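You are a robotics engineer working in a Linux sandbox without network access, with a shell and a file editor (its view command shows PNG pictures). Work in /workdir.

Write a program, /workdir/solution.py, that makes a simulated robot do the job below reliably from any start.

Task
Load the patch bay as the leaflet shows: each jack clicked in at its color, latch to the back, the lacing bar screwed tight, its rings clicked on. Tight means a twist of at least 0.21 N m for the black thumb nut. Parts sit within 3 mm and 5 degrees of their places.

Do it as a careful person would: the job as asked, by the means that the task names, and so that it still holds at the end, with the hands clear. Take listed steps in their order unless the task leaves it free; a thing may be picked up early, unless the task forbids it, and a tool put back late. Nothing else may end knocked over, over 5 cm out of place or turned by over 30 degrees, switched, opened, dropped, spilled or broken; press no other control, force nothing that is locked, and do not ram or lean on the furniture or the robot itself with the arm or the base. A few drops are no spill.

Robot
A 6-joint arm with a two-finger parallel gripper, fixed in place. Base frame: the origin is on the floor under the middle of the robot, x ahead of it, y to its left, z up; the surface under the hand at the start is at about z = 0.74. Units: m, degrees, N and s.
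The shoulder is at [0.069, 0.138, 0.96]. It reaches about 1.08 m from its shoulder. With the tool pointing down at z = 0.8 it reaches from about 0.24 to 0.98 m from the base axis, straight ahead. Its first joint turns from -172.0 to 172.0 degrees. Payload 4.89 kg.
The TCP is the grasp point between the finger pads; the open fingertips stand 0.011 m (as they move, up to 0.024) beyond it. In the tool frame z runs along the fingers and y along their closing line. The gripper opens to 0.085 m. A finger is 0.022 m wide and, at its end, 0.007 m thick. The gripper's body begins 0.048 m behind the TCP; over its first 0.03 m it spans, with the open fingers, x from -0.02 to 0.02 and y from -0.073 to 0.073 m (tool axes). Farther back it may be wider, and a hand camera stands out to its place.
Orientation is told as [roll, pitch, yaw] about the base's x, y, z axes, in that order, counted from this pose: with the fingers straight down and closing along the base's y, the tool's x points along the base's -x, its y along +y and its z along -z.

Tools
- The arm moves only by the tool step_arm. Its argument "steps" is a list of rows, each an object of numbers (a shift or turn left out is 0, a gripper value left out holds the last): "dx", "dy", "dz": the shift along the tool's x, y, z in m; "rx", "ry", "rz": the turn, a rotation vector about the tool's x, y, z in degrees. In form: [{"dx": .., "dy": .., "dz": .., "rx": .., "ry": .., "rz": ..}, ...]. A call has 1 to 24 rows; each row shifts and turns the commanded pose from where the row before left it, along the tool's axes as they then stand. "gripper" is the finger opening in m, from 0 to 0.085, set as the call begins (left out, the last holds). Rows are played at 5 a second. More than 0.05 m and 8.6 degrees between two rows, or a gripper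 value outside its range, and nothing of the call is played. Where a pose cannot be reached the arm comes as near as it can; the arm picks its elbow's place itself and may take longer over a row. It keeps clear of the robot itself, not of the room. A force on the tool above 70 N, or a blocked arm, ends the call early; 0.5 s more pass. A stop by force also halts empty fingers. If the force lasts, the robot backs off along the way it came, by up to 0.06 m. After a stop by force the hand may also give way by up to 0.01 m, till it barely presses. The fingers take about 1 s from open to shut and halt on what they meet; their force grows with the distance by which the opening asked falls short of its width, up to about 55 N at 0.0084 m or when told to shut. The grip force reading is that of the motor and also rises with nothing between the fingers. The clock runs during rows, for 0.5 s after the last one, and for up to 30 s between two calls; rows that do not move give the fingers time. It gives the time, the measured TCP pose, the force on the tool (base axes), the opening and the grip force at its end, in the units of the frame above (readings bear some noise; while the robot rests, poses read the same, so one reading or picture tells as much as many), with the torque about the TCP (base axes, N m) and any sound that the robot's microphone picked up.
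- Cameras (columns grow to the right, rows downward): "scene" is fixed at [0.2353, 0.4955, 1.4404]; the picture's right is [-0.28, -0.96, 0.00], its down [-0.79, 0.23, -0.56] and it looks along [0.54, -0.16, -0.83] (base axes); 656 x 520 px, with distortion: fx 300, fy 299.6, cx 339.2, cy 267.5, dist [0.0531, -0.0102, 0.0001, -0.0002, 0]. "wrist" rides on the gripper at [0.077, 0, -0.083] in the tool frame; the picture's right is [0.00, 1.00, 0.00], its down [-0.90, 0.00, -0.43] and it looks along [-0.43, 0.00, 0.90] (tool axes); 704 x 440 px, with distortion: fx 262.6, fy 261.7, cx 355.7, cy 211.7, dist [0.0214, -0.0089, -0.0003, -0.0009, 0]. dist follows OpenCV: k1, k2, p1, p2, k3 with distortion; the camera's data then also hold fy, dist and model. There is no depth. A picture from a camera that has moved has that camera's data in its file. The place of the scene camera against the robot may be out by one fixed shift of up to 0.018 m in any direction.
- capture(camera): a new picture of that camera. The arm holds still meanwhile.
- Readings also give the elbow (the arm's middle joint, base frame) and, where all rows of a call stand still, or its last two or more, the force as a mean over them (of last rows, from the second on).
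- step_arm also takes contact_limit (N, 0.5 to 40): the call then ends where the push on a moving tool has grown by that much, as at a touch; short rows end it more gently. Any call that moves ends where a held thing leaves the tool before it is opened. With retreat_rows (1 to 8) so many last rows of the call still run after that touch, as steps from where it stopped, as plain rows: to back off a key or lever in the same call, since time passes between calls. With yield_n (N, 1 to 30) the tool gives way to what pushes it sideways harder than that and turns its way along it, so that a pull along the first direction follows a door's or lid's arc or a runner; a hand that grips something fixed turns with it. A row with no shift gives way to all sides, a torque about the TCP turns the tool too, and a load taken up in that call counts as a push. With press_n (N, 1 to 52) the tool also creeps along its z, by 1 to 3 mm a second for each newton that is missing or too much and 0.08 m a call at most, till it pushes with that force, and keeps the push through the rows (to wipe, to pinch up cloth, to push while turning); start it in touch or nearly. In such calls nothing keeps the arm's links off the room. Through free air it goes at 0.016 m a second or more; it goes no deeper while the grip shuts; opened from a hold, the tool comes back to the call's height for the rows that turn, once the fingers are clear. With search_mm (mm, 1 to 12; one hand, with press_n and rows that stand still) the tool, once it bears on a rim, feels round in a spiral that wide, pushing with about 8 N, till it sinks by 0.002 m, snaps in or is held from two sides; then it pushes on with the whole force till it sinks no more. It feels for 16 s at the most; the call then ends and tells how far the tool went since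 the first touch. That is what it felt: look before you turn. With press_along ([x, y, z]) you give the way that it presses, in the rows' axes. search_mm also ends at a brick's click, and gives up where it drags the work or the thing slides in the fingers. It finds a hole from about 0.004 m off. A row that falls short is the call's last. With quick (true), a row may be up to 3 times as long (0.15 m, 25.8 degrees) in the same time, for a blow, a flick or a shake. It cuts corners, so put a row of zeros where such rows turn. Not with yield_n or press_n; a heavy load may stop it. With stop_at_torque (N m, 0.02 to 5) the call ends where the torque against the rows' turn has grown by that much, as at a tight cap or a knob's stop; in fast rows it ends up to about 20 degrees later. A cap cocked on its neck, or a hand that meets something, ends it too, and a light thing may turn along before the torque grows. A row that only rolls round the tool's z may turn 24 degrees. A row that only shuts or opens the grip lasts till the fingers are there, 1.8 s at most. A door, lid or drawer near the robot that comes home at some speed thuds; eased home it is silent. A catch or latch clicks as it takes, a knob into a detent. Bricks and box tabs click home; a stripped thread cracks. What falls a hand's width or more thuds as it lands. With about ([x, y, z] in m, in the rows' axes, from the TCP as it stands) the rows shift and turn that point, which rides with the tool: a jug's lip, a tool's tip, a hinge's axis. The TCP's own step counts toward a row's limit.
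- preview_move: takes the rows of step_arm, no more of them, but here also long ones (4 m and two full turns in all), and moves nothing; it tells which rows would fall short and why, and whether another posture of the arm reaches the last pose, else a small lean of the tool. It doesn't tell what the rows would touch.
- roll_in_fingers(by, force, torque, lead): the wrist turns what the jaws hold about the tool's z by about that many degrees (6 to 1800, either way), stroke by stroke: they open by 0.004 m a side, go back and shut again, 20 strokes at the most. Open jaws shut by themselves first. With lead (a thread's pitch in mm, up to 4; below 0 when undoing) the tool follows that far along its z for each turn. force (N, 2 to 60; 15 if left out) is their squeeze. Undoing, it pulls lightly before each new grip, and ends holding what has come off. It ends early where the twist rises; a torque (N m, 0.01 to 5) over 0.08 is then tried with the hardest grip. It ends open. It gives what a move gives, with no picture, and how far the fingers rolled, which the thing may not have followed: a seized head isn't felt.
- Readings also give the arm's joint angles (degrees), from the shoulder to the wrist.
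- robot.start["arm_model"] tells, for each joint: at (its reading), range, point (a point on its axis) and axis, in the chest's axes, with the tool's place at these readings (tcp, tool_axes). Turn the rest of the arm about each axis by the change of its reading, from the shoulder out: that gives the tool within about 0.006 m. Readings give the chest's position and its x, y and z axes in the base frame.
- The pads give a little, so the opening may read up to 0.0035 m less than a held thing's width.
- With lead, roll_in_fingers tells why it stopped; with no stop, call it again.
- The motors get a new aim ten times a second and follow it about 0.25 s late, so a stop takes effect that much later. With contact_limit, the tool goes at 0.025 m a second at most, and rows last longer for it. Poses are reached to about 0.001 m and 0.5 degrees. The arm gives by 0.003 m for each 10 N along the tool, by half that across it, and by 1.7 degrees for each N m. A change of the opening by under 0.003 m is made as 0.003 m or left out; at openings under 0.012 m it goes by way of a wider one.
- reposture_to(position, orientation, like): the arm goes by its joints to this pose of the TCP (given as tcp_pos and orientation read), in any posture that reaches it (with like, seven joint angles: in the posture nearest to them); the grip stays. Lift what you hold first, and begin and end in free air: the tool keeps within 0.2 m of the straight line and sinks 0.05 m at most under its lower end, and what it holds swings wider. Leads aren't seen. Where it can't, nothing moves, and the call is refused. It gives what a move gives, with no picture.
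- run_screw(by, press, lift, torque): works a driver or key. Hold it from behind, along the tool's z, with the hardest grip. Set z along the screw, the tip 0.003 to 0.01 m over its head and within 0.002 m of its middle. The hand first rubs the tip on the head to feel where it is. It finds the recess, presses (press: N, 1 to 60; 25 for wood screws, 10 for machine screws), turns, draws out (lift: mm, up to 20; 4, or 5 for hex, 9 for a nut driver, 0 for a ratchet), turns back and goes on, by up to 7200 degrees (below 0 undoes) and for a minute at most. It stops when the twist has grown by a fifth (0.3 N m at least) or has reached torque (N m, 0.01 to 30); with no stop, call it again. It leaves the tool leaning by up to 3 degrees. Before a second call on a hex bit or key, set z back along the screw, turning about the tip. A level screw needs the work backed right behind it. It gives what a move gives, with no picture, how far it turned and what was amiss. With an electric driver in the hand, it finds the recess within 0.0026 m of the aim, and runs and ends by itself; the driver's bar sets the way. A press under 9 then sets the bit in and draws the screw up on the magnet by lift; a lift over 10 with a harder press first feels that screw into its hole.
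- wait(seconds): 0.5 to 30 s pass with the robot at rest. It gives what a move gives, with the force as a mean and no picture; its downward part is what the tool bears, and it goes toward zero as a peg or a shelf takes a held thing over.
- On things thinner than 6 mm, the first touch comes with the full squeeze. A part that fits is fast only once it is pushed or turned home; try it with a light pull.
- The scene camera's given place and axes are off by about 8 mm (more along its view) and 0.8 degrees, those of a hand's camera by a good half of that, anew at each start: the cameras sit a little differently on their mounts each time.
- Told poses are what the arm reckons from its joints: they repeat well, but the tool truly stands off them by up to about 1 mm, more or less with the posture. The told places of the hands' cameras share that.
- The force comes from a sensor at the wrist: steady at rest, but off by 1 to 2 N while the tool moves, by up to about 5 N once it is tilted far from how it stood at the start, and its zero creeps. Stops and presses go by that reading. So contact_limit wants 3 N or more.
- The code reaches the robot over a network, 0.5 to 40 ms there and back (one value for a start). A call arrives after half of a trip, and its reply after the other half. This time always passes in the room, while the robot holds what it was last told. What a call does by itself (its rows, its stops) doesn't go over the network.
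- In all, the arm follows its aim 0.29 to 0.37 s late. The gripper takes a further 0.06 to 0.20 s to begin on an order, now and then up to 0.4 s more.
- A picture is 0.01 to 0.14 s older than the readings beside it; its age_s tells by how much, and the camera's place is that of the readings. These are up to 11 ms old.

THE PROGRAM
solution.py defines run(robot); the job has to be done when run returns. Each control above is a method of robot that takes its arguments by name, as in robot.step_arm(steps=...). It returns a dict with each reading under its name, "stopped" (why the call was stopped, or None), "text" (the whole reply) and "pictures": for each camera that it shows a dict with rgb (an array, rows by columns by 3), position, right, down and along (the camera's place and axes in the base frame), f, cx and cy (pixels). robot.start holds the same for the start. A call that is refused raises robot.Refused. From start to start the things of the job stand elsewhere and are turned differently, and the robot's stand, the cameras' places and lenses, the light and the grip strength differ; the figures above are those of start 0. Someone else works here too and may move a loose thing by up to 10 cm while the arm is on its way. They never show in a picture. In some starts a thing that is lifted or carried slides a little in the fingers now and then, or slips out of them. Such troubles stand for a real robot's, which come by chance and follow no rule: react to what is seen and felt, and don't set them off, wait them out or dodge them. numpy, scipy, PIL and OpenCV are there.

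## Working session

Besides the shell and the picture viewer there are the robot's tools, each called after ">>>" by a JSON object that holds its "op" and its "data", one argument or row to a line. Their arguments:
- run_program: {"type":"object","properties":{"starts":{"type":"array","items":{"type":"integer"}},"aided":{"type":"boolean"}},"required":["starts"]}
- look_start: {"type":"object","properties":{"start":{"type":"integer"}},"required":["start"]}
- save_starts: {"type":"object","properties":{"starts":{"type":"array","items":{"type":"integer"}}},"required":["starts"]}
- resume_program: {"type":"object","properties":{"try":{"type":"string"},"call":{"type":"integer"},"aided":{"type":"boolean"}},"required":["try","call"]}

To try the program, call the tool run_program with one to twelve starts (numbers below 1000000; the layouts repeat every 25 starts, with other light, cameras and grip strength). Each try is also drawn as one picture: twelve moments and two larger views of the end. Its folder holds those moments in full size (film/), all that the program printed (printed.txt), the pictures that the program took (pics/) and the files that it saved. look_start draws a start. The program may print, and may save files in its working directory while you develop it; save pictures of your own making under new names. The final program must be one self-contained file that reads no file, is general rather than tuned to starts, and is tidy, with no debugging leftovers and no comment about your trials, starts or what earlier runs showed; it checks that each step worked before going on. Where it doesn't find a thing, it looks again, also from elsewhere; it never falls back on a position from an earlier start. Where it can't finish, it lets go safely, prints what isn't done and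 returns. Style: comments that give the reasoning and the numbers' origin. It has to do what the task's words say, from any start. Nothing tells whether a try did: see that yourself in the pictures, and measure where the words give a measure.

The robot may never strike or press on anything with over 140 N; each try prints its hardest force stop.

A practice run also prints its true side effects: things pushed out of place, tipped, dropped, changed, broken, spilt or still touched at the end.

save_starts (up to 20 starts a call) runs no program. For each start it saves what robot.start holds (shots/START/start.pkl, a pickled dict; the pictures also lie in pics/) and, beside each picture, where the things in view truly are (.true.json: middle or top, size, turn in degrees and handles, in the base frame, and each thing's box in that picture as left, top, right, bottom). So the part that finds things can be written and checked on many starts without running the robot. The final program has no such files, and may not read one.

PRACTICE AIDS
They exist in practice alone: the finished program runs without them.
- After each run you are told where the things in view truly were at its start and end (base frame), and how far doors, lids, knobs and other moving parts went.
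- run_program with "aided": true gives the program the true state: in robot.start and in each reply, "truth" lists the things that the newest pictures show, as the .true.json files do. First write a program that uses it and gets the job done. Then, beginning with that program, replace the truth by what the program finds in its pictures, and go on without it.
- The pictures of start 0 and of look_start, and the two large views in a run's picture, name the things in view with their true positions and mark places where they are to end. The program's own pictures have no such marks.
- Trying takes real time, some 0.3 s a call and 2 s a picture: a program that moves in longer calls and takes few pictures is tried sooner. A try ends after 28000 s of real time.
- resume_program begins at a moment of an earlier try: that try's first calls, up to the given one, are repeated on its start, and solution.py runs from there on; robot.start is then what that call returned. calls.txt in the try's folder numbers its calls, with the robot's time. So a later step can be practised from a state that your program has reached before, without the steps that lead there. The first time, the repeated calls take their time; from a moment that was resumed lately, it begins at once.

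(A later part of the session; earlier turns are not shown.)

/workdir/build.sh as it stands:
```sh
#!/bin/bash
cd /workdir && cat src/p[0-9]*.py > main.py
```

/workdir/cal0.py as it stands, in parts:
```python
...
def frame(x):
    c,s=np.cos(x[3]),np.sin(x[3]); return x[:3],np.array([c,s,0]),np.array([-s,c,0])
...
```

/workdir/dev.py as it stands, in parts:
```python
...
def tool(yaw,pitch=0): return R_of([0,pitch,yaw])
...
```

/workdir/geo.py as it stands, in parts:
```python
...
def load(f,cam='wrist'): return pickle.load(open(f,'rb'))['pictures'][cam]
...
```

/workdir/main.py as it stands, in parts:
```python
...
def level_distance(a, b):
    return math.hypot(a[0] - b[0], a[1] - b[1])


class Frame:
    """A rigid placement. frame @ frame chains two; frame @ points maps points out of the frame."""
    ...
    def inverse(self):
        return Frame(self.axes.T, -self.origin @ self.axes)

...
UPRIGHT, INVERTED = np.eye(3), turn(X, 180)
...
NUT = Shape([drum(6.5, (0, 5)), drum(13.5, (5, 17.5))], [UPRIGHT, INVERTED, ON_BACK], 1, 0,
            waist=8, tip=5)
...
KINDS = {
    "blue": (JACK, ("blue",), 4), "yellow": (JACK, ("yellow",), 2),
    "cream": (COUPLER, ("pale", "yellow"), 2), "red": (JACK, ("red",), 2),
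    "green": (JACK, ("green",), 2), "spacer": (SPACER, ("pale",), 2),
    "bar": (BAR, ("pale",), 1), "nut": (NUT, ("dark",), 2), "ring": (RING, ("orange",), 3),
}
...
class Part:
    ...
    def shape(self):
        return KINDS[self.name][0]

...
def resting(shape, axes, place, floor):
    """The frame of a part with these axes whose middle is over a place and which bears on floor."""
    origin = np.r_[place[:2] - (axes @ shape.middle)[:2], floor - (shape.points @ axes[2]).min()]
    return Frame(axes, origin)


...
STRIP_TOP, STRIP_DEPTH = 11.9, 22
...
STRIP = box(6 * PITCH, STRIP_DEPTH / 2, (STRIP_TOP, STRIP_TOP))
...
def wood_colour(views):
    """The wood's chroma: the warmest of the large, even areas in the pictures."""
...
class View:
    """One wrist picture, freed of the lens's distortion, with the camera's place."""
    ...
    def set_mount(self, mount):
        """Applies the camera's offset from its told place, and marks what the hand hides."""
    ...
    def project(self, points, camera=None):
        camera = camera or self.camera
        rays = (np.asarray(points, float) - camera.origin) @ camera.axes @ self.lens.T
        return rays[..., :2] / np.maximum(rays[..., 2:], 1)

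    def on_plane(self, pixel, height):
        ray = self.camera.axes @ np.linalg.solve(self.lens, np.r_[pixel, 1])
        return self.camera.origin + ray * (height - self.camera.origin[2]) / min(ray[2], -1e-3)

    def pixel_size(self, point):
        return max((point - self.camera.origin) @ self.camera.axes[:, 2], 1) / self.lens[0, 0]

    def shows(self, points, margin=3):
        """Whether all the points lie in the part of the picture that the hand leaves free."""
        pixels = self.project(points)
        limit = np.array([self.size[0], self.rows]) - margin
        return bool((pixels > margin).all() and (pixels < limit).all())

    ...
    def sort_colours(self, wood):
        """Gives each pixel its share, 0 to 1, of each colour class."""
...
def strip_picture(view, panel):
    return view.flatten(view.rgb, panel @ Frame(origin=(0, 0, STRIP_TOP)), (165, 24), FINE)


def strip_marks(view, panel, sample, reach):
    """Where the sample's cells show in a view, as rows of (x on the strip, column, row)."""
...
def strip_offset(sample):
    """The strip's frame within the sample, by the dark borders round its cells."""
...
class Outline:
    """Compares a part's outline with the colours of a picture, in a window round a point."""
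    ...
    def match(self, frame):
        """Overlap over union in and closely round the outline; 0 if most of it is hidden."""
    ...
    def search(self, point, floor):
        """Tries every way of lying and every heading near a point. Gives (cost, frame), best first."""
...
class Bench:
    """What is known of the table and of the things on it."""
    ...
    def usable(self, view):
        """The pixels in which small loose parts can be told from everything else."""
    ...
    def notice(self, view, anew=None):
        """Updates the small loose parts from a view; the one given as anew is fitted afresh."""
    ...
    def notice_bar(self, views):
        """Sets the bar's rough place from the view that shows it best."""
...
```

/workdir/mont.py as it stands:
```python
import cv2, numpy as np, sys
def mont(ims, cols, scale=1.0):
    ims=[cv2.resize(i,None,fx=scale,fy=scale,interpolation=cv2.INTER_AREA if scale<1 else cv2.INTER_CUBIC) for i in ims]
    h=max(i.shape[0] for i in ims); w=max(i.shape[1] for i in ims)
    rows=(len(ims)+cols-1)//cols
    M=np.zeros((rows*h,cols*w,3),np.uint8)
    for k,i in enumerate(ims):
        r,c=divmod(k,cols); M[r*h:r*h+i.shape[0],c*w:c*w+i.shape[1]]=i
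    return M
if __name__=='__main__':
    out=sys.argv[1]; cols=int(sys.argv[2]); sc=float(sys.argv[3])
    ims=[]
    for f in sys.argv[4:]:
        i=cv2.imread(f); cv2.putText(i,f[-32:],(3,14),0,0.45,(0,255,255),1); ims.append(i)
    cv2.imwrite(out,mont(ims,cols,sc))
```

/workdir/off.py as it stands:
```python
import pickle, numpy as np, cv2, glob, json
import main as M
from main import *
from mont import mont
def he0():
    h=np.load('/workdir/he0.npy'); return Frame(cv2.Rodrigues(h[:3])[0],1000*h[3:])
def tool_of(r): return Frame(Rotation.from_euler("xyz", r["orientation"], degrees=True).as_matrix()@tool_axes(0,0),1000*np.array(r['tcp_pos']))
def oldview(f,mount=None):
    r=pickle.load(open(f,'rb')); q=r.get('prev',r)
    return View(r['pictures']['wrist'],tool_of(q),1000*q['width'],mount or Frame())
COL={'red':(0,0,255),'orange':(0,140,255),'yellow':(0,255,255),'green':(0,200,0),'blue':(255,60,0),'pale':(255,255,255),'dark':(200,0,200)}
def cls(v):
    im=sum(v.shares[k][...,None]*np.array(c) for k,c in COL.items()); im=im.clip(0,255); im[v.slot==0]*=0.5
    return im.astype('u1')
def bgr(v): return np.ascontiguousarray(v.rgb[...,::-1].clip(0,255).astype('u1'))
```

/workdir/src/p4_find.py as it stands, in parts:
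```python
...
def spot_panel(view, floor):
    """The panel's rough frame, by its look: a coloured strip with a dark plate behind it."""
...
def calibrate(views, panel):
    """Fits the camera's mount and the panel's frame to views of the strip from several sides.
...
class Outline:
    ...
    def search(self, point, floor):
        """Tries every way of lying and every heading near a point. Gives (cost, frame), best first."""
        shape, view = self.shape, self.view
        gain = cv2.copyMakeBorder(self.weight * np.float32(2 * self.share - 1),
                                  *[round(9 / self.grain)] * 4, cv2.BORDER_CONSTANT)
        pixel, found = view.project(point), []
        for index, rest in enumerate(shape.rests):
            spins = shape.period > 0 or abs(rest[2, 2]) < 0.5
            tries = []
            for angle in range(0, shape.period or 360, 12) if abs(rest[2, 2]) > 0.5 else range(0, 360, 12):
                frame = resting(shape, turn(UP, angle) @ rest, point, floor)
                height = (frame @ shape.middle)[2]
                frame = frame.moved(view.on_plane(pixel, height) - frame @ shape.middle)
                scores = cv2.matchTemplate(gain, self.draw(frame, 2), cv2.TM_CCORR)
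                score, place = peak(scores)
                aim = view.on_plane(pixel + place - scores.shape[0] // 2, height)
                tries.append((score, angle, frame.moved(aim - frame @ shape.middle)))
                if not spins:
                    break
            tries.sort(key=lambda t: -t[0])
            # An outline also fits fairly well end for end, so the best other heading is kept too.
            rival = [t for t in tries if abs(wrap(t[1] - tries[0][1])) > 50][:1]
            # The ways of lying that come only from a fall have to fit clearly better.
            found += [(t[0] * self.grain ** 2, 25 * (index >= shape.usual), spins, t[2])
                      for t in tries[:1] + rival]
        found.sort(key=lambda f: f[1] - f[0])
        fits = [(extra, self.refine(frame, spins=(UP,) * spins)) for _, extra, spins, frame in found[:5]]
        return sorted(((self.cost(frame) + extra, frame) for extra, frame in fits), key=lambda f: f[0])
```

>>> {"op": "run_program", "data": {
  "starts": [0,8,7,13]
}}

```text
start 0: the program ran to its end; ended at 54 s after 41 calls; force stops 0; side effects: none; picture: runs/021_start0/film.png
truly, at the start (base frame, m): lacing bar middle [0.747, 0.482, 0.748], turned -83.0 degrees; bar spacer middle [0.465, 0.464, 0.761], turned -88.0 degrees; bar spacer middle [0.68, -0.062, 0.761], turned -142.0 degrees; blue network jack middle [0.474, 0.229, 0.748], turned -103.0 degrees; blue network jack middle [0.546, 0.727, 0.748], turned 66.0 degrees; yellow network jack middle [0.452, 0.622, 0.748], turned 46.0 degrees; blue network jack middle [0.544, 0.449, 0.748], turned 119.0 degrees; cream coax coupler middle [0.465, 0.41, 0.748], turned -43.0 degrees; red network jack middle [0.421, 0.205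, 0.748], turned -114.0 degrees; green network jack middle [0.523, 0.337, 0.748], turned -105.0 degrees; blue network jack middle [0.38, 0.665, 0.748], turned -179.0 degrees; yellow network jack middle [0.55, 0.562, 0.748], turned -134.0 degrees; cream coax coupler middle [0.468, 0.685, 0.748], turned 59.0 degrees; red network jack middle [0.456, 0.123, 0.748], turned 114.0 degrees; green network jack middle [0.53, 0.194, 0.748], turned -106.0 degrees; black thumb nut middle [0.655, 0.72, 0.749], turned -120.0 degrees
truly, at the end (base frame, m): lacing bar middle [0.747, 0.482, 0.748], turned -83.0 degrees; bar spacer middle [0.465, 0.464, 0.761], turned -88.0 degrees; bar spacer middle [0.68, -0.062, 0.761], turned -142.0 degrees; blue network jack middle [0.474, 0.229, 0.748], turned -103.0 degrees; blue network jack middle [0.546, 0.727, 0.748], turned 66.0 degrees; yellow network jack middle [0.452, 0.622, 0.748], turned 46.0 degrees; blue network jack middle [0.544, 0.449, 0.748], turned 119.0 degrees; cream coax coupler middle [0.465, 0.41, 0.748], turned -43.0 degrees; red network jack middle [0.421, 0.205, 0.748], turned -114.0 degrees; green network jack middle [0.523, 0.337, 0.748], turned -105.0 degrees; blue network jack middle [0.38, 0.665, 0.748], turned -179.0 degrees; yellow network jack middle [0.55, 0.562, 0.748], turned -134.0 degrees; cream coax coupler middle [0.468, 0.685, 0.748], turned 59.0 degrees; red network jack middle [0.456, 0.123, 0.748], turned 114.0 degrees; green network jack middle [0.53, 0.194, 0.748], turned -106.0 degrees; black thumb nut middle [0.655, 0.72, 0.749], turned -120.0 degrees
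Traceback (most recent call last):
  File "/workdir/devrun.py", line 20, in run
    try: job.get_bearings()
         ~~~~~~~~~~~~~~~~^^
  File "/workdir/main.py", line 1200, in get_bearings
    self.bench.notice(view)
    ~~~~~~~~~~~~~~~~~^^^^^^
  File "/workdir/main.py", line 901, in notice
    part = self.identify(view, names, patch, usable)
  File "/workdir/main.py", line 931, in identify
    frame = outline.search(place, self.floor)[0][1]
            ~~~~~~~~~~~~~~^^^^^^^^^^^^^^^^^^^
  File "/workdir/main.py", line 831, in search
    fits = [(extra, self.refine(frame, spins=(UP,) * spins)) for _, extra, spins, frame in found[:5]]
                                             ~~~~~~^~~~~~~
TypeError: can't multiply sequence by non-int of type 'numpy.bool'

start 8: the program ran to its end; ended at 55 s after 41 calls; force stops 0; side effects: none; picture: runs/021_start8/film.png
truly, at the start (base frame, m): lacing bar middle [0.875, 0.319, 0.748], turned -88.0 degrees; bar spacer middle [0.9, 0.63, 0.761], turned -165.0 degrees; bar spacer middle [0.641, 0.366, 0.761], turned 76.0 degrees; blue network jack middle [0.598, 0.376, 0.748], turned -71.0 degrees; blue network jack middle [0.535, 0.572, 0.748], turned -31.0 degrees; yellow network jack middle [0.536, 0.47, 0.748], turned 15.0 degrees; blue network jack middle [0.65, 0.432, 0.748], turned 155.0 degrees; cream coax coupler middle [0.509, 0.346, 0.748], turned -14.0 degrees; red network jack middle [0.527, 0.234, 0.748], turned -163.0 degrees; green network jack middle [0.595, 0.292, 0.748], turned 128.0 degrees; blue network jack middle [0.549, 0.766, 0.748], turned 13.0 degrees; yellow network jack middle [0.634, 0.51, 0.748], turned -92.0 degrees; cream coax coupler middle [0.595, 0.187, 0.748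], turned -12.0 degrees; red network jack middle [0.652, 0.077, 0.748], turned 36.0 degrees; green network jack middle [0.661, 0.299, 0.748], turned -114.0 degrees; black thumb nut middle [0.857, 0.645, 0.749], turned -92.0 degrees
truly, at the end (base frame, m): lacing bar middle [0.875, 0.319, 0.748], turned -88.0 degrees; bar spacer middle [0.9, 0.63, 0.761], turned -165.0 degrees; bar spacer middle [0.641, 0.366, 0.761], turned 76.0 degrees; blue network jack middle [0.598, 0.376, 0.748], turned -71.0 degrees; blue network jack middle [0.535, 0.572, 0.748], turned -31.0 degrees; yellow network jack middle [0.536, 0.47, 0.748], turned 15.0 degrees; blue network jack middle [0.65, 0.432, 0.748], turned 155.0 degrees; cream coax coupler middle [0.509, 0.346, 0.748], turned -14.0 degrees; red network jack middle [0.527, 0.234, 0.748], turned -163.0 degrees; green network jack middle [0.595, 0.292, 0.748], turned 128.0 degrees; blue network jack middle [0.549, 0.766, 0.748], turned 13.0 degrees; yellow network jack middle [0.634, 0.51, 0.748], turned -92.0 degrees; cream coax coupler middle [0.595, 0.187, 0.748], turned -12.0 degrees; red network jack middle [0.652, 0.077, 0.748], turned 36.0 degrees; green network jack middle [0.661, 0.299, 0.748], turned -114.0 degrees; black thumb nut middle [0.857, 0.645, 0.749], turned -92.0 degrees
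Traceback (most recent call last):
  File "/workdir/devrun.py", line 20, in run
    try: job.get_bearings()
         ~~~~~~~~~~~~~~~~^^
  File "/workdir/main.py", line 1200, in get_bearings
    self.bench.notice(view)
    ~~~~~~~~~~~~~~~~~^^^^^^
  File "/workdir/main.py", line 901, in notice
    part = self.identify(view, names, patch, usable)
  File "/workdir/main.py", line 931, in identify
    frame = outline.search(place, self.floor)[0][1]
            ~~~~~~~~~~~~~~^^^^^^^^^^^^^^^^^^^
  File "/workdir/main.py", line 831, in search
    fits = [(extra, self.refine(frame, spins=(UP,) * spins)) for _, extra, spins, frame in found[:5]]
                                             ~~~~~~^~~~~~~
TypeError: can't multiply sequence by non-int of type 'numpy.bool'

start 7: the program ran to its end; ended at 56 s after 41 calls; force stops 0; side effects: none; picture: runs/021_start7/film.png
truly, at the start (base frame, m): lacing bar middle [0.403, 0.786, 0.748], turned 137.0 degrees; bar spacer middle [0.074, 0.752, 0.761], turned 85.0 degrees; bar spacer middle [0.648, 0.428, 0.761], turned 38.0 degrees; blue network jack middle [0.192, 0.568, 0.748], turned 143.0 degrees; blue network jack middle [0.092, 0.808, 0.748], turned -20.0 degrees; yellow network jack middle [0.042, 0.64, 0.748], turned 2.0 degrees; blue network jack middle [0.233, 0.616, 0.748], turned -118.0 degrees; cream coax coupler middle [0.424, 0.388, 0.748], turned 138.0 degrees; red network jack middle [0.251, 0.418, 0.748], turned -66.0 degrees; green network jack middle [0.295, 0.534, 0.748], turned 13.0 degrees; yellow network jack middle [0.157, 0.628, 0.748], turned -62.0 degrees; cream coax coupler middle [0.113, 0.911, 0.748], turned -17.0 degrees; red network jack middle [0.391, 0.287,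 0.748], turned 102.0 degrees; green network jack middle [0.229, 0.508, 0.748], turned -80.0 degrees; black thumb nut middle [0.246, 0.96, 0.749], turned -178.0 degrees; black thumb nut middle [0.579, 0.468, 0.749], turned -167.0 degrees
truly, at the end (base frame, m): lacing bar middle [0.403, 0.786, 0.748], turned 137.0 degrees; bar spacer middle [0.648, 0.428, 0.761], turned 38.0 degrees; blue network jack middle [0.192, 0.568, 0.748], turned 143.0 degrees; yellow network jack middle [0.042, 0.64, 0.748], turned 2.0 degrees; blue network jack middle [0.233, 0.616, 0.748], turned -118.0 degrees; cream coax coupler middle [0.424, 0.388, 0.748], turned 138.0 degrees; red network jack middle [0.251, 0.418, 0.748], turned -66.0 degrees; green network jack middle [0.295, 0.534, 0.748], turned 13.0 degrees; yellow network jack middle [0.157, 0.628, 0.748], turned -62.0 degrees; red network jack middle [0.391, 0.287, 0.748], turned 102.0 degrees; green network jack middle [0.229, 0.508, 0.748], turned -80.0 degrees; black thumb nut middle [0.579, 0.468, 0.749], turned -167.0 degrees; cable ring middle [0.1, 0.977, 0.752], turned 136.0 degrees; cable ring middle [0.515, 0.53, 0.752], turned -63.0 degrees; leaflet middle [0.518, 0.903, 0.873], turned -50.0 degrees
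Traceback (most recent call last):
  File "/workdir/devrun.py", line 20, in run
    try: job.get_bearings()
         ~~~~~~~~~~~~~~~~^^
  File "/workdir/main.py", line 1200, in get_bearings
    self.bench.notice(view)
    ~~~~~~~~~~~~~~~~~^^^^^^
  File "/workdir/main.py", line 901, in notice
    part = self.identify(view, names, patch, usable)
  File "/workdir/main.py", line 931, in identify
    frame = outline.search(place, self.floor)[0][1]
            ~~~~~~~~~~~~~~^^^^^^^^^^^^^^^^^^^
  File "/workdir/main.py", line 831, in search
    fits = [(extra, self.refine(frame, spins=(UP,) * spins)) for _, extra, spins, frame in found[:5]]
                                             ~~~~~~^~~~~~~
TypeError: can't multiply sequence by non-int of type 'numpy.bool'

start 13: the program ran to its end; ended at 56 s after 41 calls; force stops 0; side effects: none; picture: runs/021_start13/film.png
truly, at the start (base frame, m): lacing bar middle [0.407, 0.723, 0.748], turned -39.0 degrees; bar spacer middle [0.229, 0.916, 0.761], turned 109.0 degrees; bar spacer middle [0.629, 0.435, 0.761], turned 19.0 degrees; blue network jack middle [0.226, 0.474, 0.748], turned -47.0 degrees; blue network jack middle [0.11, 0.586, 0.748], turned -159.0 degrees; yellow network jack middle [0.125, 0.67, 0.748], turned 137.0 degrees; blue network jack middle [0.293, 0.541, 0.748], turned 93.0 degrees; cream coax coupler middle [0.567, 0.424, 0.748], turned 49.0 degrees; red network jack middle [0.441, 0.385, 0.748], turned 14.0 degrees; green network jack middle [0.344, 0.496, 0.748], turned 124.0 degrees; blue network jack middle [0.026, 0.77, 0.748], turned -170.0 degrees; yellow network jack middle [0.113, 0.741, 0.748], turned 29.0 degrees; cream coax coupler middle [0.008, 0.662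, 0.748], turned 28.0 degrees; red network jack middle [0.528, 0.303, 0.748], turned 8.0 degrees; green network jack middle [0.406, 0.42, 0.748], turned -126.0 degrees; black thumb nut middle [0.193, 0.643, 0.749], turned 66.0 degrees
truly, at the end (base frame, m): lacing bar middle [0.407, 0.723, 0.748], turned -39.0 degrees; bar spacer middle [0.629, 0.435, 0.761], turned 19.0 degrees; blue network jack middle [0.226, 0.474, 0.748], turned -47.0 degrees; blue network jack middle [0.11, 0.586, 0.748], turned -159.0 degrees; yellow network jack middle [0.125, 0.67, 0.748], turned 137.0 degrees; blue network jack middle [0.293, 0.541, 0.748], turned 93.0 degrees; cream coax coupler middle [0.567, 0.424, 0.748], turned 49.0 degrees; red network jack middle [0.441, 0.385, 0.748], turned 14.0 degrees; green network jack middle [0.344, 0.496, 0.748], turned 124.0 degrees; blue network jack middle [0.026, 0.77, 0.748], turned -170.0 degrees; yellow network jack middle [0.113, 0.741, 0.748], turned 29.0 degrees; cream coax coupler middle [0.008, 0.662, 0.748], turned 28.0 degrees; red network jack middle [0.528, 0.303, 0.748], turned 8.0 degrees; green network jack middle [0.406, 0.42, 0.748], turned -126.0 degrees; black thumb nut middle [0.193, 0.643, 0.749], turned 66.0 degrees; black thumb nut middle [0.598, 0.513, 0.749], turned 69.0 degrees
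Traceback (most recent call last):
  File "/workdir/devrun.py", line 20, in run
    try: job.get_bearings()
         ~~~~~~~~~~~~~~~~^^
  File "/workdir/main.py", line 1200, in get_bearings
    self.bench.notice(view)
    ~~~~~~~~~~~~~~~~~^^^^^^
  File "/workdir/main.py", line 901, in notice
    part = self.identify(view, names, patch, usable)
  File "/workdir/main.py", line 931, in identify
    frame = outline.search(place, self.floor)[0][1]
            ~~~~~~~~~~~~~~^^^^^^^^^^^^^^^^^^^
  File "/workdir/main.py", line 831, in search
    fits = [(extra, self.refine(frame, spins=(UP,) * spins)) for _, extra, spins, frame in found[:5]]
                                             ~~~~~~^~~~~~~
TypeError: can't multiply sequence by non-int of type 'numpy.bool'
```

```bash
cd /workdir; sed -i 's/spins = shape.period > 0 or abs(rest\[2, 2\]) < 0.5/spins = bool(shape.period > 0 or abs(rest[2, 2]) < 0.5)/' src/p4_find.py; ./build.sh; cat >> off.py <<'E'
def loadV(f,mount=None,wood=None):
    p,t,w=pickle.load(open(f,'rb'))[:3]; v=View(p,t,w,mount or Frame()); v.name=f[-9:-4]
    if wood is not None: v.sort_colours(wood)
    return v
def draw(im,v,part,col=(255,255,255),sc=1,off=(0,0)):
    for pc in part.shape.pieces:
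        h=cv2.convexHull(np.int32(((v.project(part.frame@pc)-off+0.5)*sc-0.5)*16)); cv2.polylines(im,[h],True,col,1,cv2.LINE_AA,4)
def truth(s):
    T={}
    for f in glob.glob(f'/workdir/shots/{s}/**/*.true.json',recursive=True):
        for t in json.load(open(f))['things']: T[(t['name'],tuple(t['centre']))]=t
    return list(T.values())
def kind(n): return next((k for k in ('nut','ring','spacer','cream','blue','red','green','yellow','bar') if k in n),None)
def bearings(run,nclose=9):
    V=[loadV(f) for f in sorted(glob.glob(run+'/V*.pkl'))]
    n=next(i for i,v in enumerate(V) if v.tool.origin[2]<1080)
    views=V[n-10:n]; close=V[n:n+nclose]; wood=wood_colour(views)
    for v in V[:n+nclose]: v.sort_colours(wood)
    panel=spot_panel(V[n-11],740)
    mount,panel,miss=calibrate(close,spot_panel(close[0],740) or panel)
    for v in views: v.set_mount(mount)
    b=Bench(panel,views); b.notice_bar(views)
    return b,views,close,mount,wood,miss
E
cat > t3.py <<'E'
from off import *
import sys,time
for run in sys.argv[1:]:
    s=int(run.split('start')[1]); t=time.time()
    b,views,close,mount,wood,miss=bearings(run); t1=time.time()
    for v in views+close: b.notice(v)
    print(run,b.panel.origin.round(1),round(b.panel.yaw,2),mount.origin.round(1),round(miss,3),len(b.loose),'t',round(t1-t),round(time.time()-t1))
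    print({k:sum(p.name==k for p in b.loose)-KINDS[k][2] for k in KINDS if sum(p.name==k for p in b.loose)!=KINDS[k][2]})
    out=[]
    for tr in truth(s%25):
        k=kind(tr['name']); c=1000*np.array(tr['centre']); P=[p for p in b.loose if p.name==k]
        if not P: continue
        p=min(P,key=lambda p:level_distance(p.middle,c))
        out.append('%s %.1f/%d/%.1f'%(k[:3],level_distance(p.middle,c),p.uprightness-(tr['tilt']<45),p.grain))
    print(*out,sep='; ')
    ims=[]
    for v in views[1:4]+views[7:8]:
        im=bgr(v)
        for p in b.loose: draw(im,v,p)
        cv2.polylines(im,[np.int32(v.project(np.c_[b.edge[:,0],np.full(len(b.edge),740)]))],True,(0,255,0))
        im[~b.usable(v)]//=2; ims.append(im[:270])
    cv2.imwrite(f'v/s{s}.png',mont(ims,2,1.3))
    pickle.dump((b,mount,wood),open(f'v/bench{s}.pkl','wb'))
E
python t3.py runs/021_start0 runs/021_start8 runs/021_start7 runs/021_start13
```

```text
runs/021_start0 [611.6 400.5 739.6] -90.42 [-1.9  5.5 -2.2] 0.109 21 t 6 10
{'green': 1}
bar 1.6/0/inf; spa 1.9/0/0.9; spa 2.2/0/1.5; blu 2.9/0/1.0; blu 3.9/0/1.8; yel 2.0/0/1.0; blu 1.7/0/0.7; cre 1.9/0/0.8; red 3.4/0/0.9; gre 4.2/0/0.8; blu 2.8/0/1.3; yel 1.0/0/0.7; cre 4.5/0/1.6; red 2.6/0/1.4; gre 2.2/0/0.7; nut 3.3/0/1.6
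runs/021_start8 [712.2 349.6 740.9] -90.2 [ 3.8 -5.1 -5.1] 0.062 19 t 6 10
{'spacer': -1}
bar 0.5/0/inf; spa 370.1/0/0.7; spa 0.3/0/0.7; blu 0.5/0/0.9; blu 1.0/0/1.4; yel 3.7/0/1.0; blu 0.5/0/0.7; cre 9.3/0/1.1; red 0.7/0/0.9; gre 0.7/0/0.8; blu 0.5/0/1.9; yel 1.4/0/0.7; cre 0.5/0/1.0; red 2.8/0/0.8; gre 0.4/0/0.7; nut 2.4/-1/2.2
runs/021_start7 [291.9 644.3 739.7] -45.45 [-1.4  2.4 -1.4] 0.124 24 t 6 14
{'cream': 2, 'green': 1, 'nut': 1}
bar 1.9/0/inf; spa 3.6/0/1.4; spa 367.1/-1/1.9; blu 0.7/0/0.8; blu 5.7/0/1.4; yel 1.3/0/0.9; blu 0.7/0/0.7; cre 4.1/0/1.4; red 2.2/0/0.9; gre 2.8/0/0.6; yel 1.0/0/0.9; cre 0.5/0/1.0; red 1.8/0/1.5; gre 3.4/0/0.9; nut 4.8/0/1.8; nut 10.3/0/1.0
runs/021_start13 [326.1 609.2 740.3] -45.38 [ 5.4 -6.7  0.1] 0.086 21 t 5 11
{'nut': 1}
bar 1.6/0/inf; spa 0.5/0/2.0; spa 3.7/0/1.3; blu 4.8/0/1.0; blu 1.6/0/0.9; yel 0.5/0/1.0; blu 0.9/0/0.8; cre 1.7/0/1.7; red 4.5/0/1.4; gre 0.9/0/0.7; blu 4.4/0/1.9; yel 1.1/0/0.8; cre 3.0/0/1.3; red 3.5/0/1.5; gre 1.4/0/0.7; nut 2.1/-1/0.6
```

View /workdir/v/s7.png

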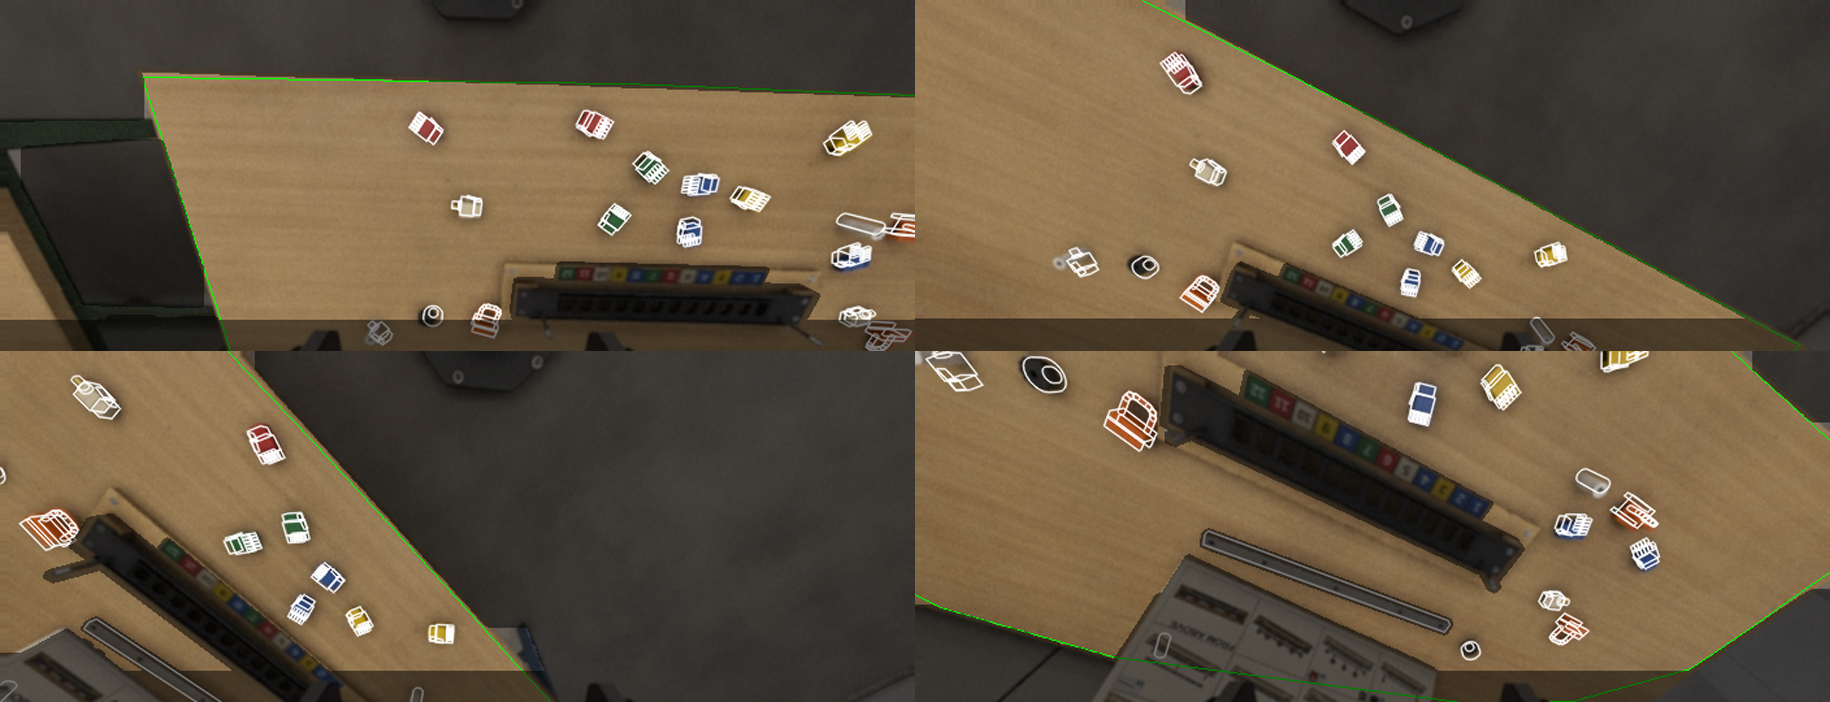

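```bash
cd /workdir; cat > t4.py <<'E'
from off import *
import sys
for run in sys.argv[1:]:
    b,views,close,mount,wood,miss=bearings(run); p=b.panel
    print(run,p.origin.round(2),round(p.yaw,2),Rotation.from_matrix(mount.axes).as_rotvec(degrees=True).round(2),mount.origin.round(1))
    S=np.median([strip_picture(v,p) for v in close if v.shows(p@STRIP)],axis=0)
    o=strip_offset(S); print('off',o.origin.round(2),round(o.yaw,3))
    ims=[S]
    for v in close:
        m=strip_marks(v,p,S,3); P=np.array([p.inverse()@v.on_plane(x[1:],p.origin[2]+STRIP_TOP) for x in m]); d=P[:,:2]-np.c_[m[:,0],0*m[:,0]]
        print(v.name,len(m),v.shows(p@STRIP),'mean',d.mean(0).round(2),'slope',(np.polyfit(m[:,0],d,1)[0]*144).round(2),v.tool.origin.round())
    cv2.imwrite('v/a.png',np.vstack([S]+[strip_picture(v,p) for v in close[:3]])[...,::-1].clip(0,255).astype('u1'))
E
python t4.py runs/021_start7 runs/021_start0
```

```text
runs/021_start7 [291.94 644.33 739.68] -45.45 [0.21 0.14 0.04] [-1.4  2.4 -1.4]
off [0. 0. 0.] -0.001
V0025 12 True mean [ 0.09 -0.18] slope [-0.   -0.04] [320. 674. 861.]
V0027 12 True mean [-0.04  0.19] slope [-0.02 -0.1 ] [345. 698. 840.]
V0029 12 True mean [0.06 0.04] slope [-0.18 -0.12] [277. 632. 885.]
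V0031 12 True mean [-0.14  0.1 ] slope [0.23 0.06] [293. 663. 923.]
V0033 8 False mean [0.06 0.05] slope [-0.01  0.1 ] [280. 658. 932.]
V0035 9 False mean [ 0.18 -0.08] slope [ 0.21 -0.15] [247. 710. 926.]
V0037 11 False mean [0.14 0.13] slope [-0.1  -0.04] [309. 647. 922.]
V0039 9 False mean [ 0.05 -0.03] slope [-0.05  0.03] [302. 634. 932.]
V0041 9 False mean [-0.16 -0.  ] slope [-0.29 -0.17] [354. 600. 926.]
runs/021_start0 [611.59 400.52 739.64] -90.42 [-0.4   0.14  0.75] [-1.9  5.5 -2.2]
off [ 0. -0.  0.] -0.0
V0025 12 True mean [-0.12 -0.05] slope [0.12 0.04] [646. 395. 860.]
V0027 12 True mean [0.03 0.07] slope [-0.13  0.08] [681. 395. 839.]
V0029 12 True mean [0.25 0.06] slope [ 0.08 -0.18] [585. 395. 885.]
V0031 11 False mean [0.11 0.22] slope [-0.01 -0.04] [618. 407. 922.]
V0033 8 False mean [0.1  0.07] slope [-0.    0.02] [604. 411. 932.]
V0035 9 False mean [ 0.01 -0.1 ] slope [-0.23  0.12] [617. 472. 925.]
V0037 11 False mean [-0.1   0.04] slope [-0.02 -0.05] [618. 383. 922.]
V0039 8 False mean [0.22 0.05] slope [-0.18  0.02] [604. 378. 931.]
V0041 8 False mean [-0.07 -0.07] slope [0.15 0.21] [617. 318. 925.]
```

View /workdir/v/a.png

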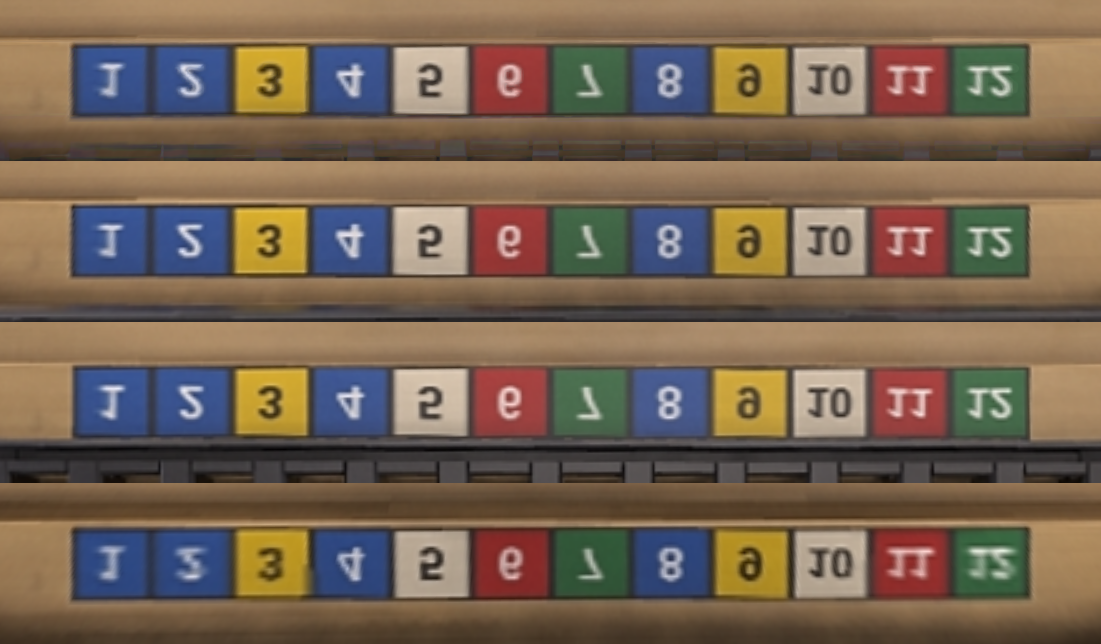

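```bash
cd /workdir; cat > t5.py <<'E'
from off import *
import sys
rows=[]
for run,pt,names in (('runs/021_start7',(648,428,755),['cream','spacer']),('runs/021_start8',(900,630,755),['cream','spacer']),('runs/021_start7',(579,468,750),['nut']),('runs/021_start0',(523,337,750),['green']),('runs/021_start8',(509,346,750),['cream','spacer'])):
    b,views,close,mount,wood,miss=bearings(run); pt=np.array(pt,float); ims=[];cl=[]
    for v in [v for v in views+close if v.shows(pt,15)][-9:]:
        c=np.int32(v.project(pt)); h=int(35/v.pixel_size(pt)); sc=100/h
        crop=lambda im:cv2.resize(cv2.getRectSubPix(im,(2*h+1,2*h+1),c.tolist()),None,fx=sc,fy=sc,interpolation=cv2.INTER_CUBIC)[:200,:200].copy()
        im=crop(bgr(v)); k=crop(cls(v)); U=b.usable(v)
        for j,n in enumerate(names):
            o=Outline(v,n,pt,U); f=o.search(pt,b.floor)[0]
            draw(k,v,Part(n,f[1]),[(0,0,255),(0,255,0)][j],sc,c-h)
            cv2.putText(im,'%s %.2f %d'%(n[:3],o.match(f[1]),f[0]),(2,14+16*j),0,0.5,(255,255,255),1)
        ims.append(np.vstack([im,k])[::1])
    rows.append(mont(ims,9))
cv2.imwrite('v/a.png',cv2.resize(np.vstack(rows[:3]),None,fx=1,fy=1)); cv2.imwrite('v/b.png',np.vstack(rows[3:]))
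E
python t5.py
```

```text
(no output)
```

View /workdir/v/a.png

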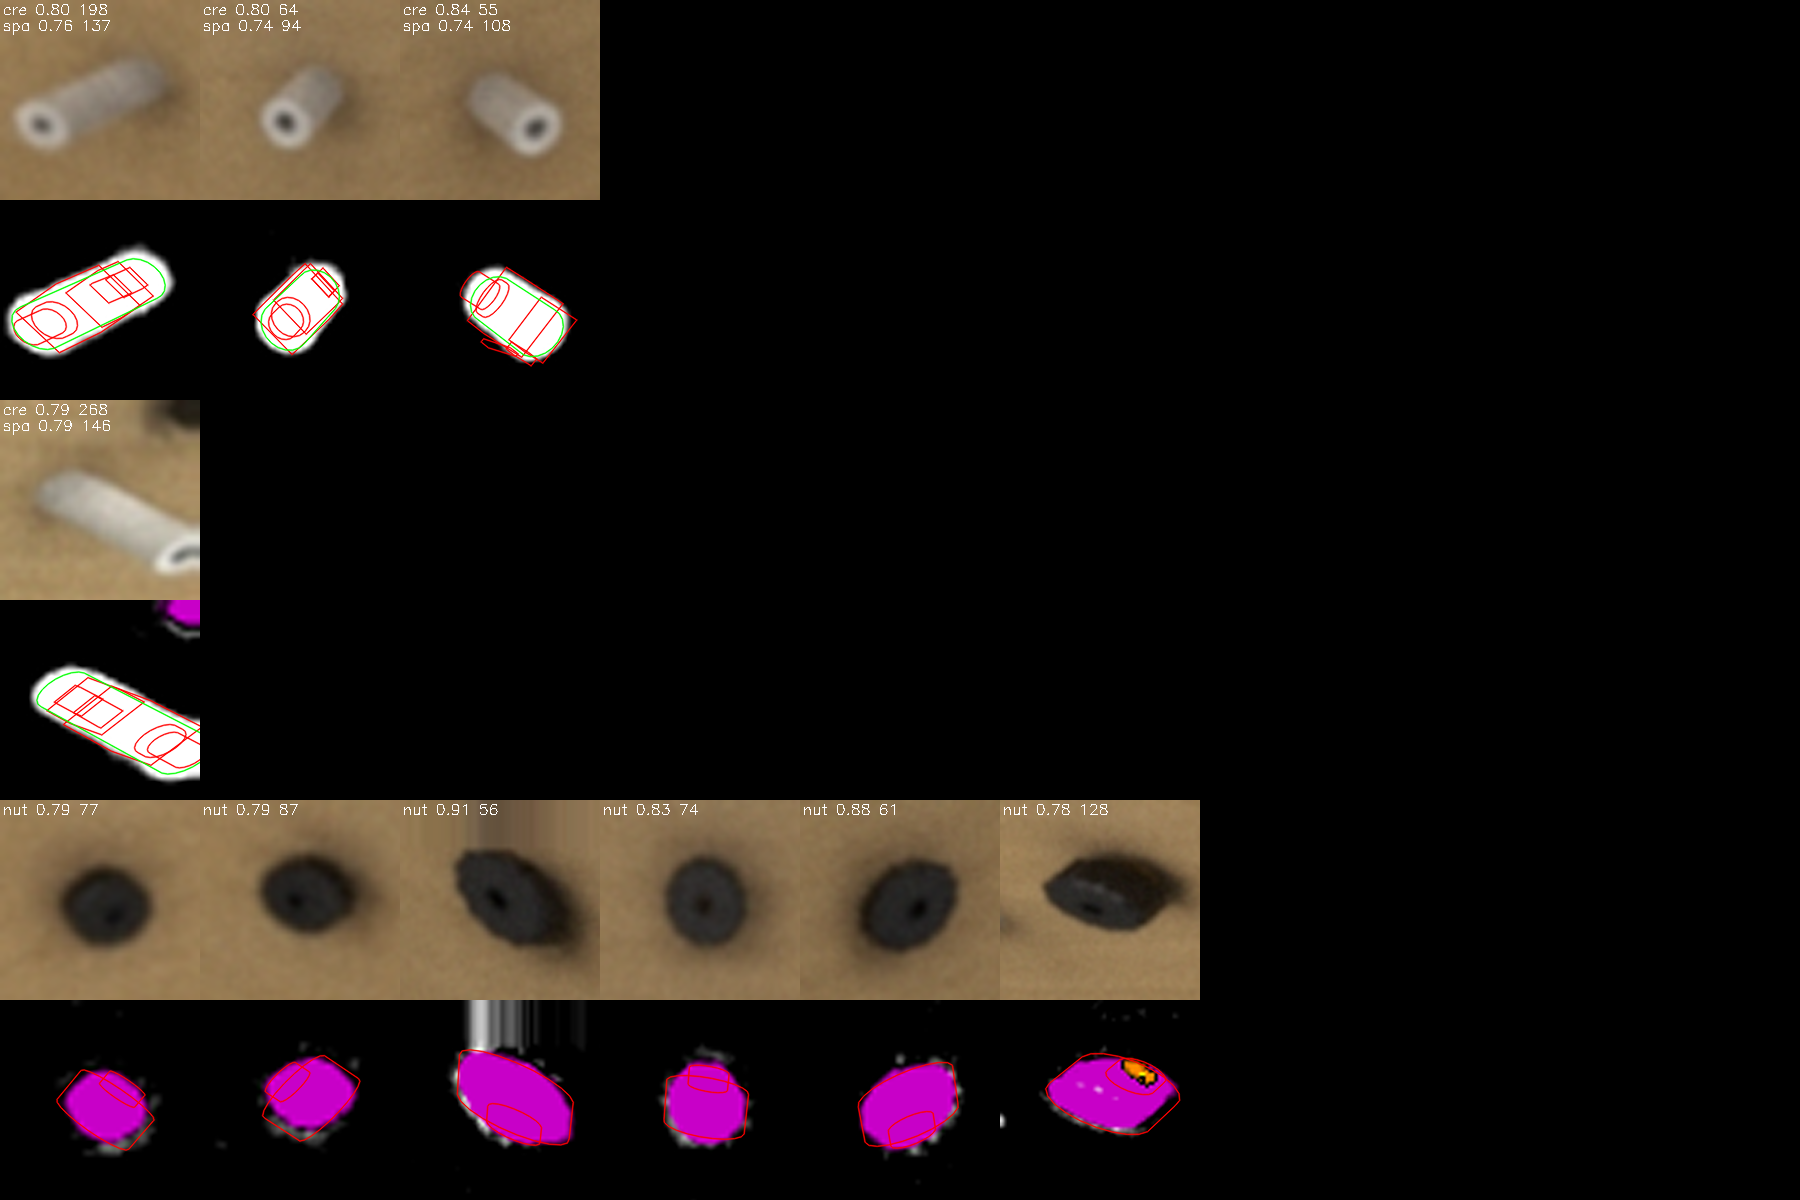

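View /workdir/v/b.png

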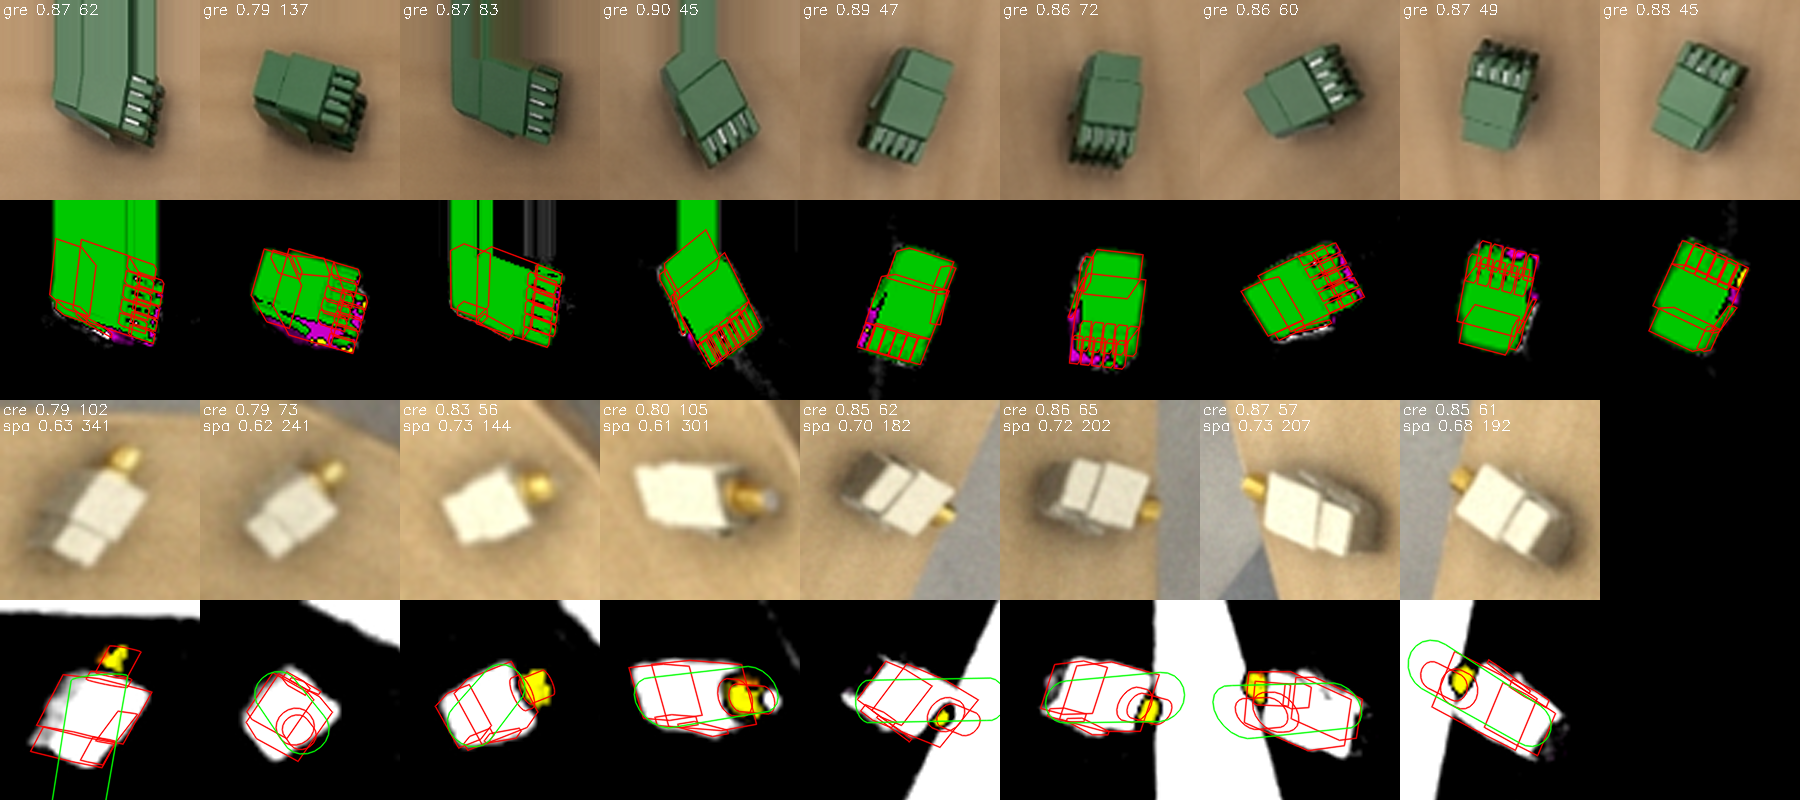

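```bash
cd /workdir; ls runs/006_start0/*.pkl | sed 's/.*\///' | grep -v P | tr '\n' ' '; cat > t6.py <<'E'
from off import *
import sys
W=wood_colour([oldview('runs/006_start0/P0.pkl')])
rows=[]
for tag,name,pt in (('N','nut',(487.2,53.1,750)),('J','green',(530,194,748)),('C','cream',(465,410,748))):
    ims=[]
    for f in sorted(glob.glob(f'runs/006_start0/{tag}*.pkl'))[:7]:
        v=oldview(f,he0()); v.sort_colours(W); p=np.array(pt)
        if tag=='J': p=np.array(min([(523,337,748),(530,194,748),(474,229,748),(456,123,748),(550,562,748),(544,449,748)],key=lambda q:np.linalg.norm(v.project(np.array(q))-(355,150))),float); name={523:'green',530:'green',474:'blue',456:'red',550:'yellow',544:'blue'}[p[0]]
        c=np.int32(v.project(p)); h=int(27/v.pixel_size(p)); sc=130/h
        crop=lambda im:cv2.resize(cv2.getRectSubPix(im,(2*h+1,2*h+1),c.tolist()),None,fx=sc,fy=sc,interpolation=cv2.INTER_CUBIC)[:260,:260].copy()
        im=crop(bgr(v)); k=im.copy()
        o=Outline(v,name,p,v.slot>0); fr=o.search(p,740)[0][1]
        if tag=='N': fr=resting(NUT,UPRIGHT,p,740); im=k=cv2.convertScaleAbs(im,alpha=1.6); k=k.copy()
        draw(k,v,Part(name,fr),(0,0,255),sc,c-h); ims.append(np.vstack([im,k]))
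    rows.append(mont(ims,7))
cv2.imwrite('v/a.png',np.vstack(rows))
E
python t6.py
```

```text
C0.pkl C1.pkl C2.pkl C3.pkl C4.pkl C5.pkl C6.pkl C7.pkl J0.pkl J1.pkl J2.pkl J3.pkl J4.pkl J5.pkl J6.pkl J7.pkl N0.pkl N1.pkl N2.pkl R0.pkl R1.pkl R2.pkl R3.pkl R4.pkl R5.pkl S0.pkl S1.pkl S2.pkl 
```

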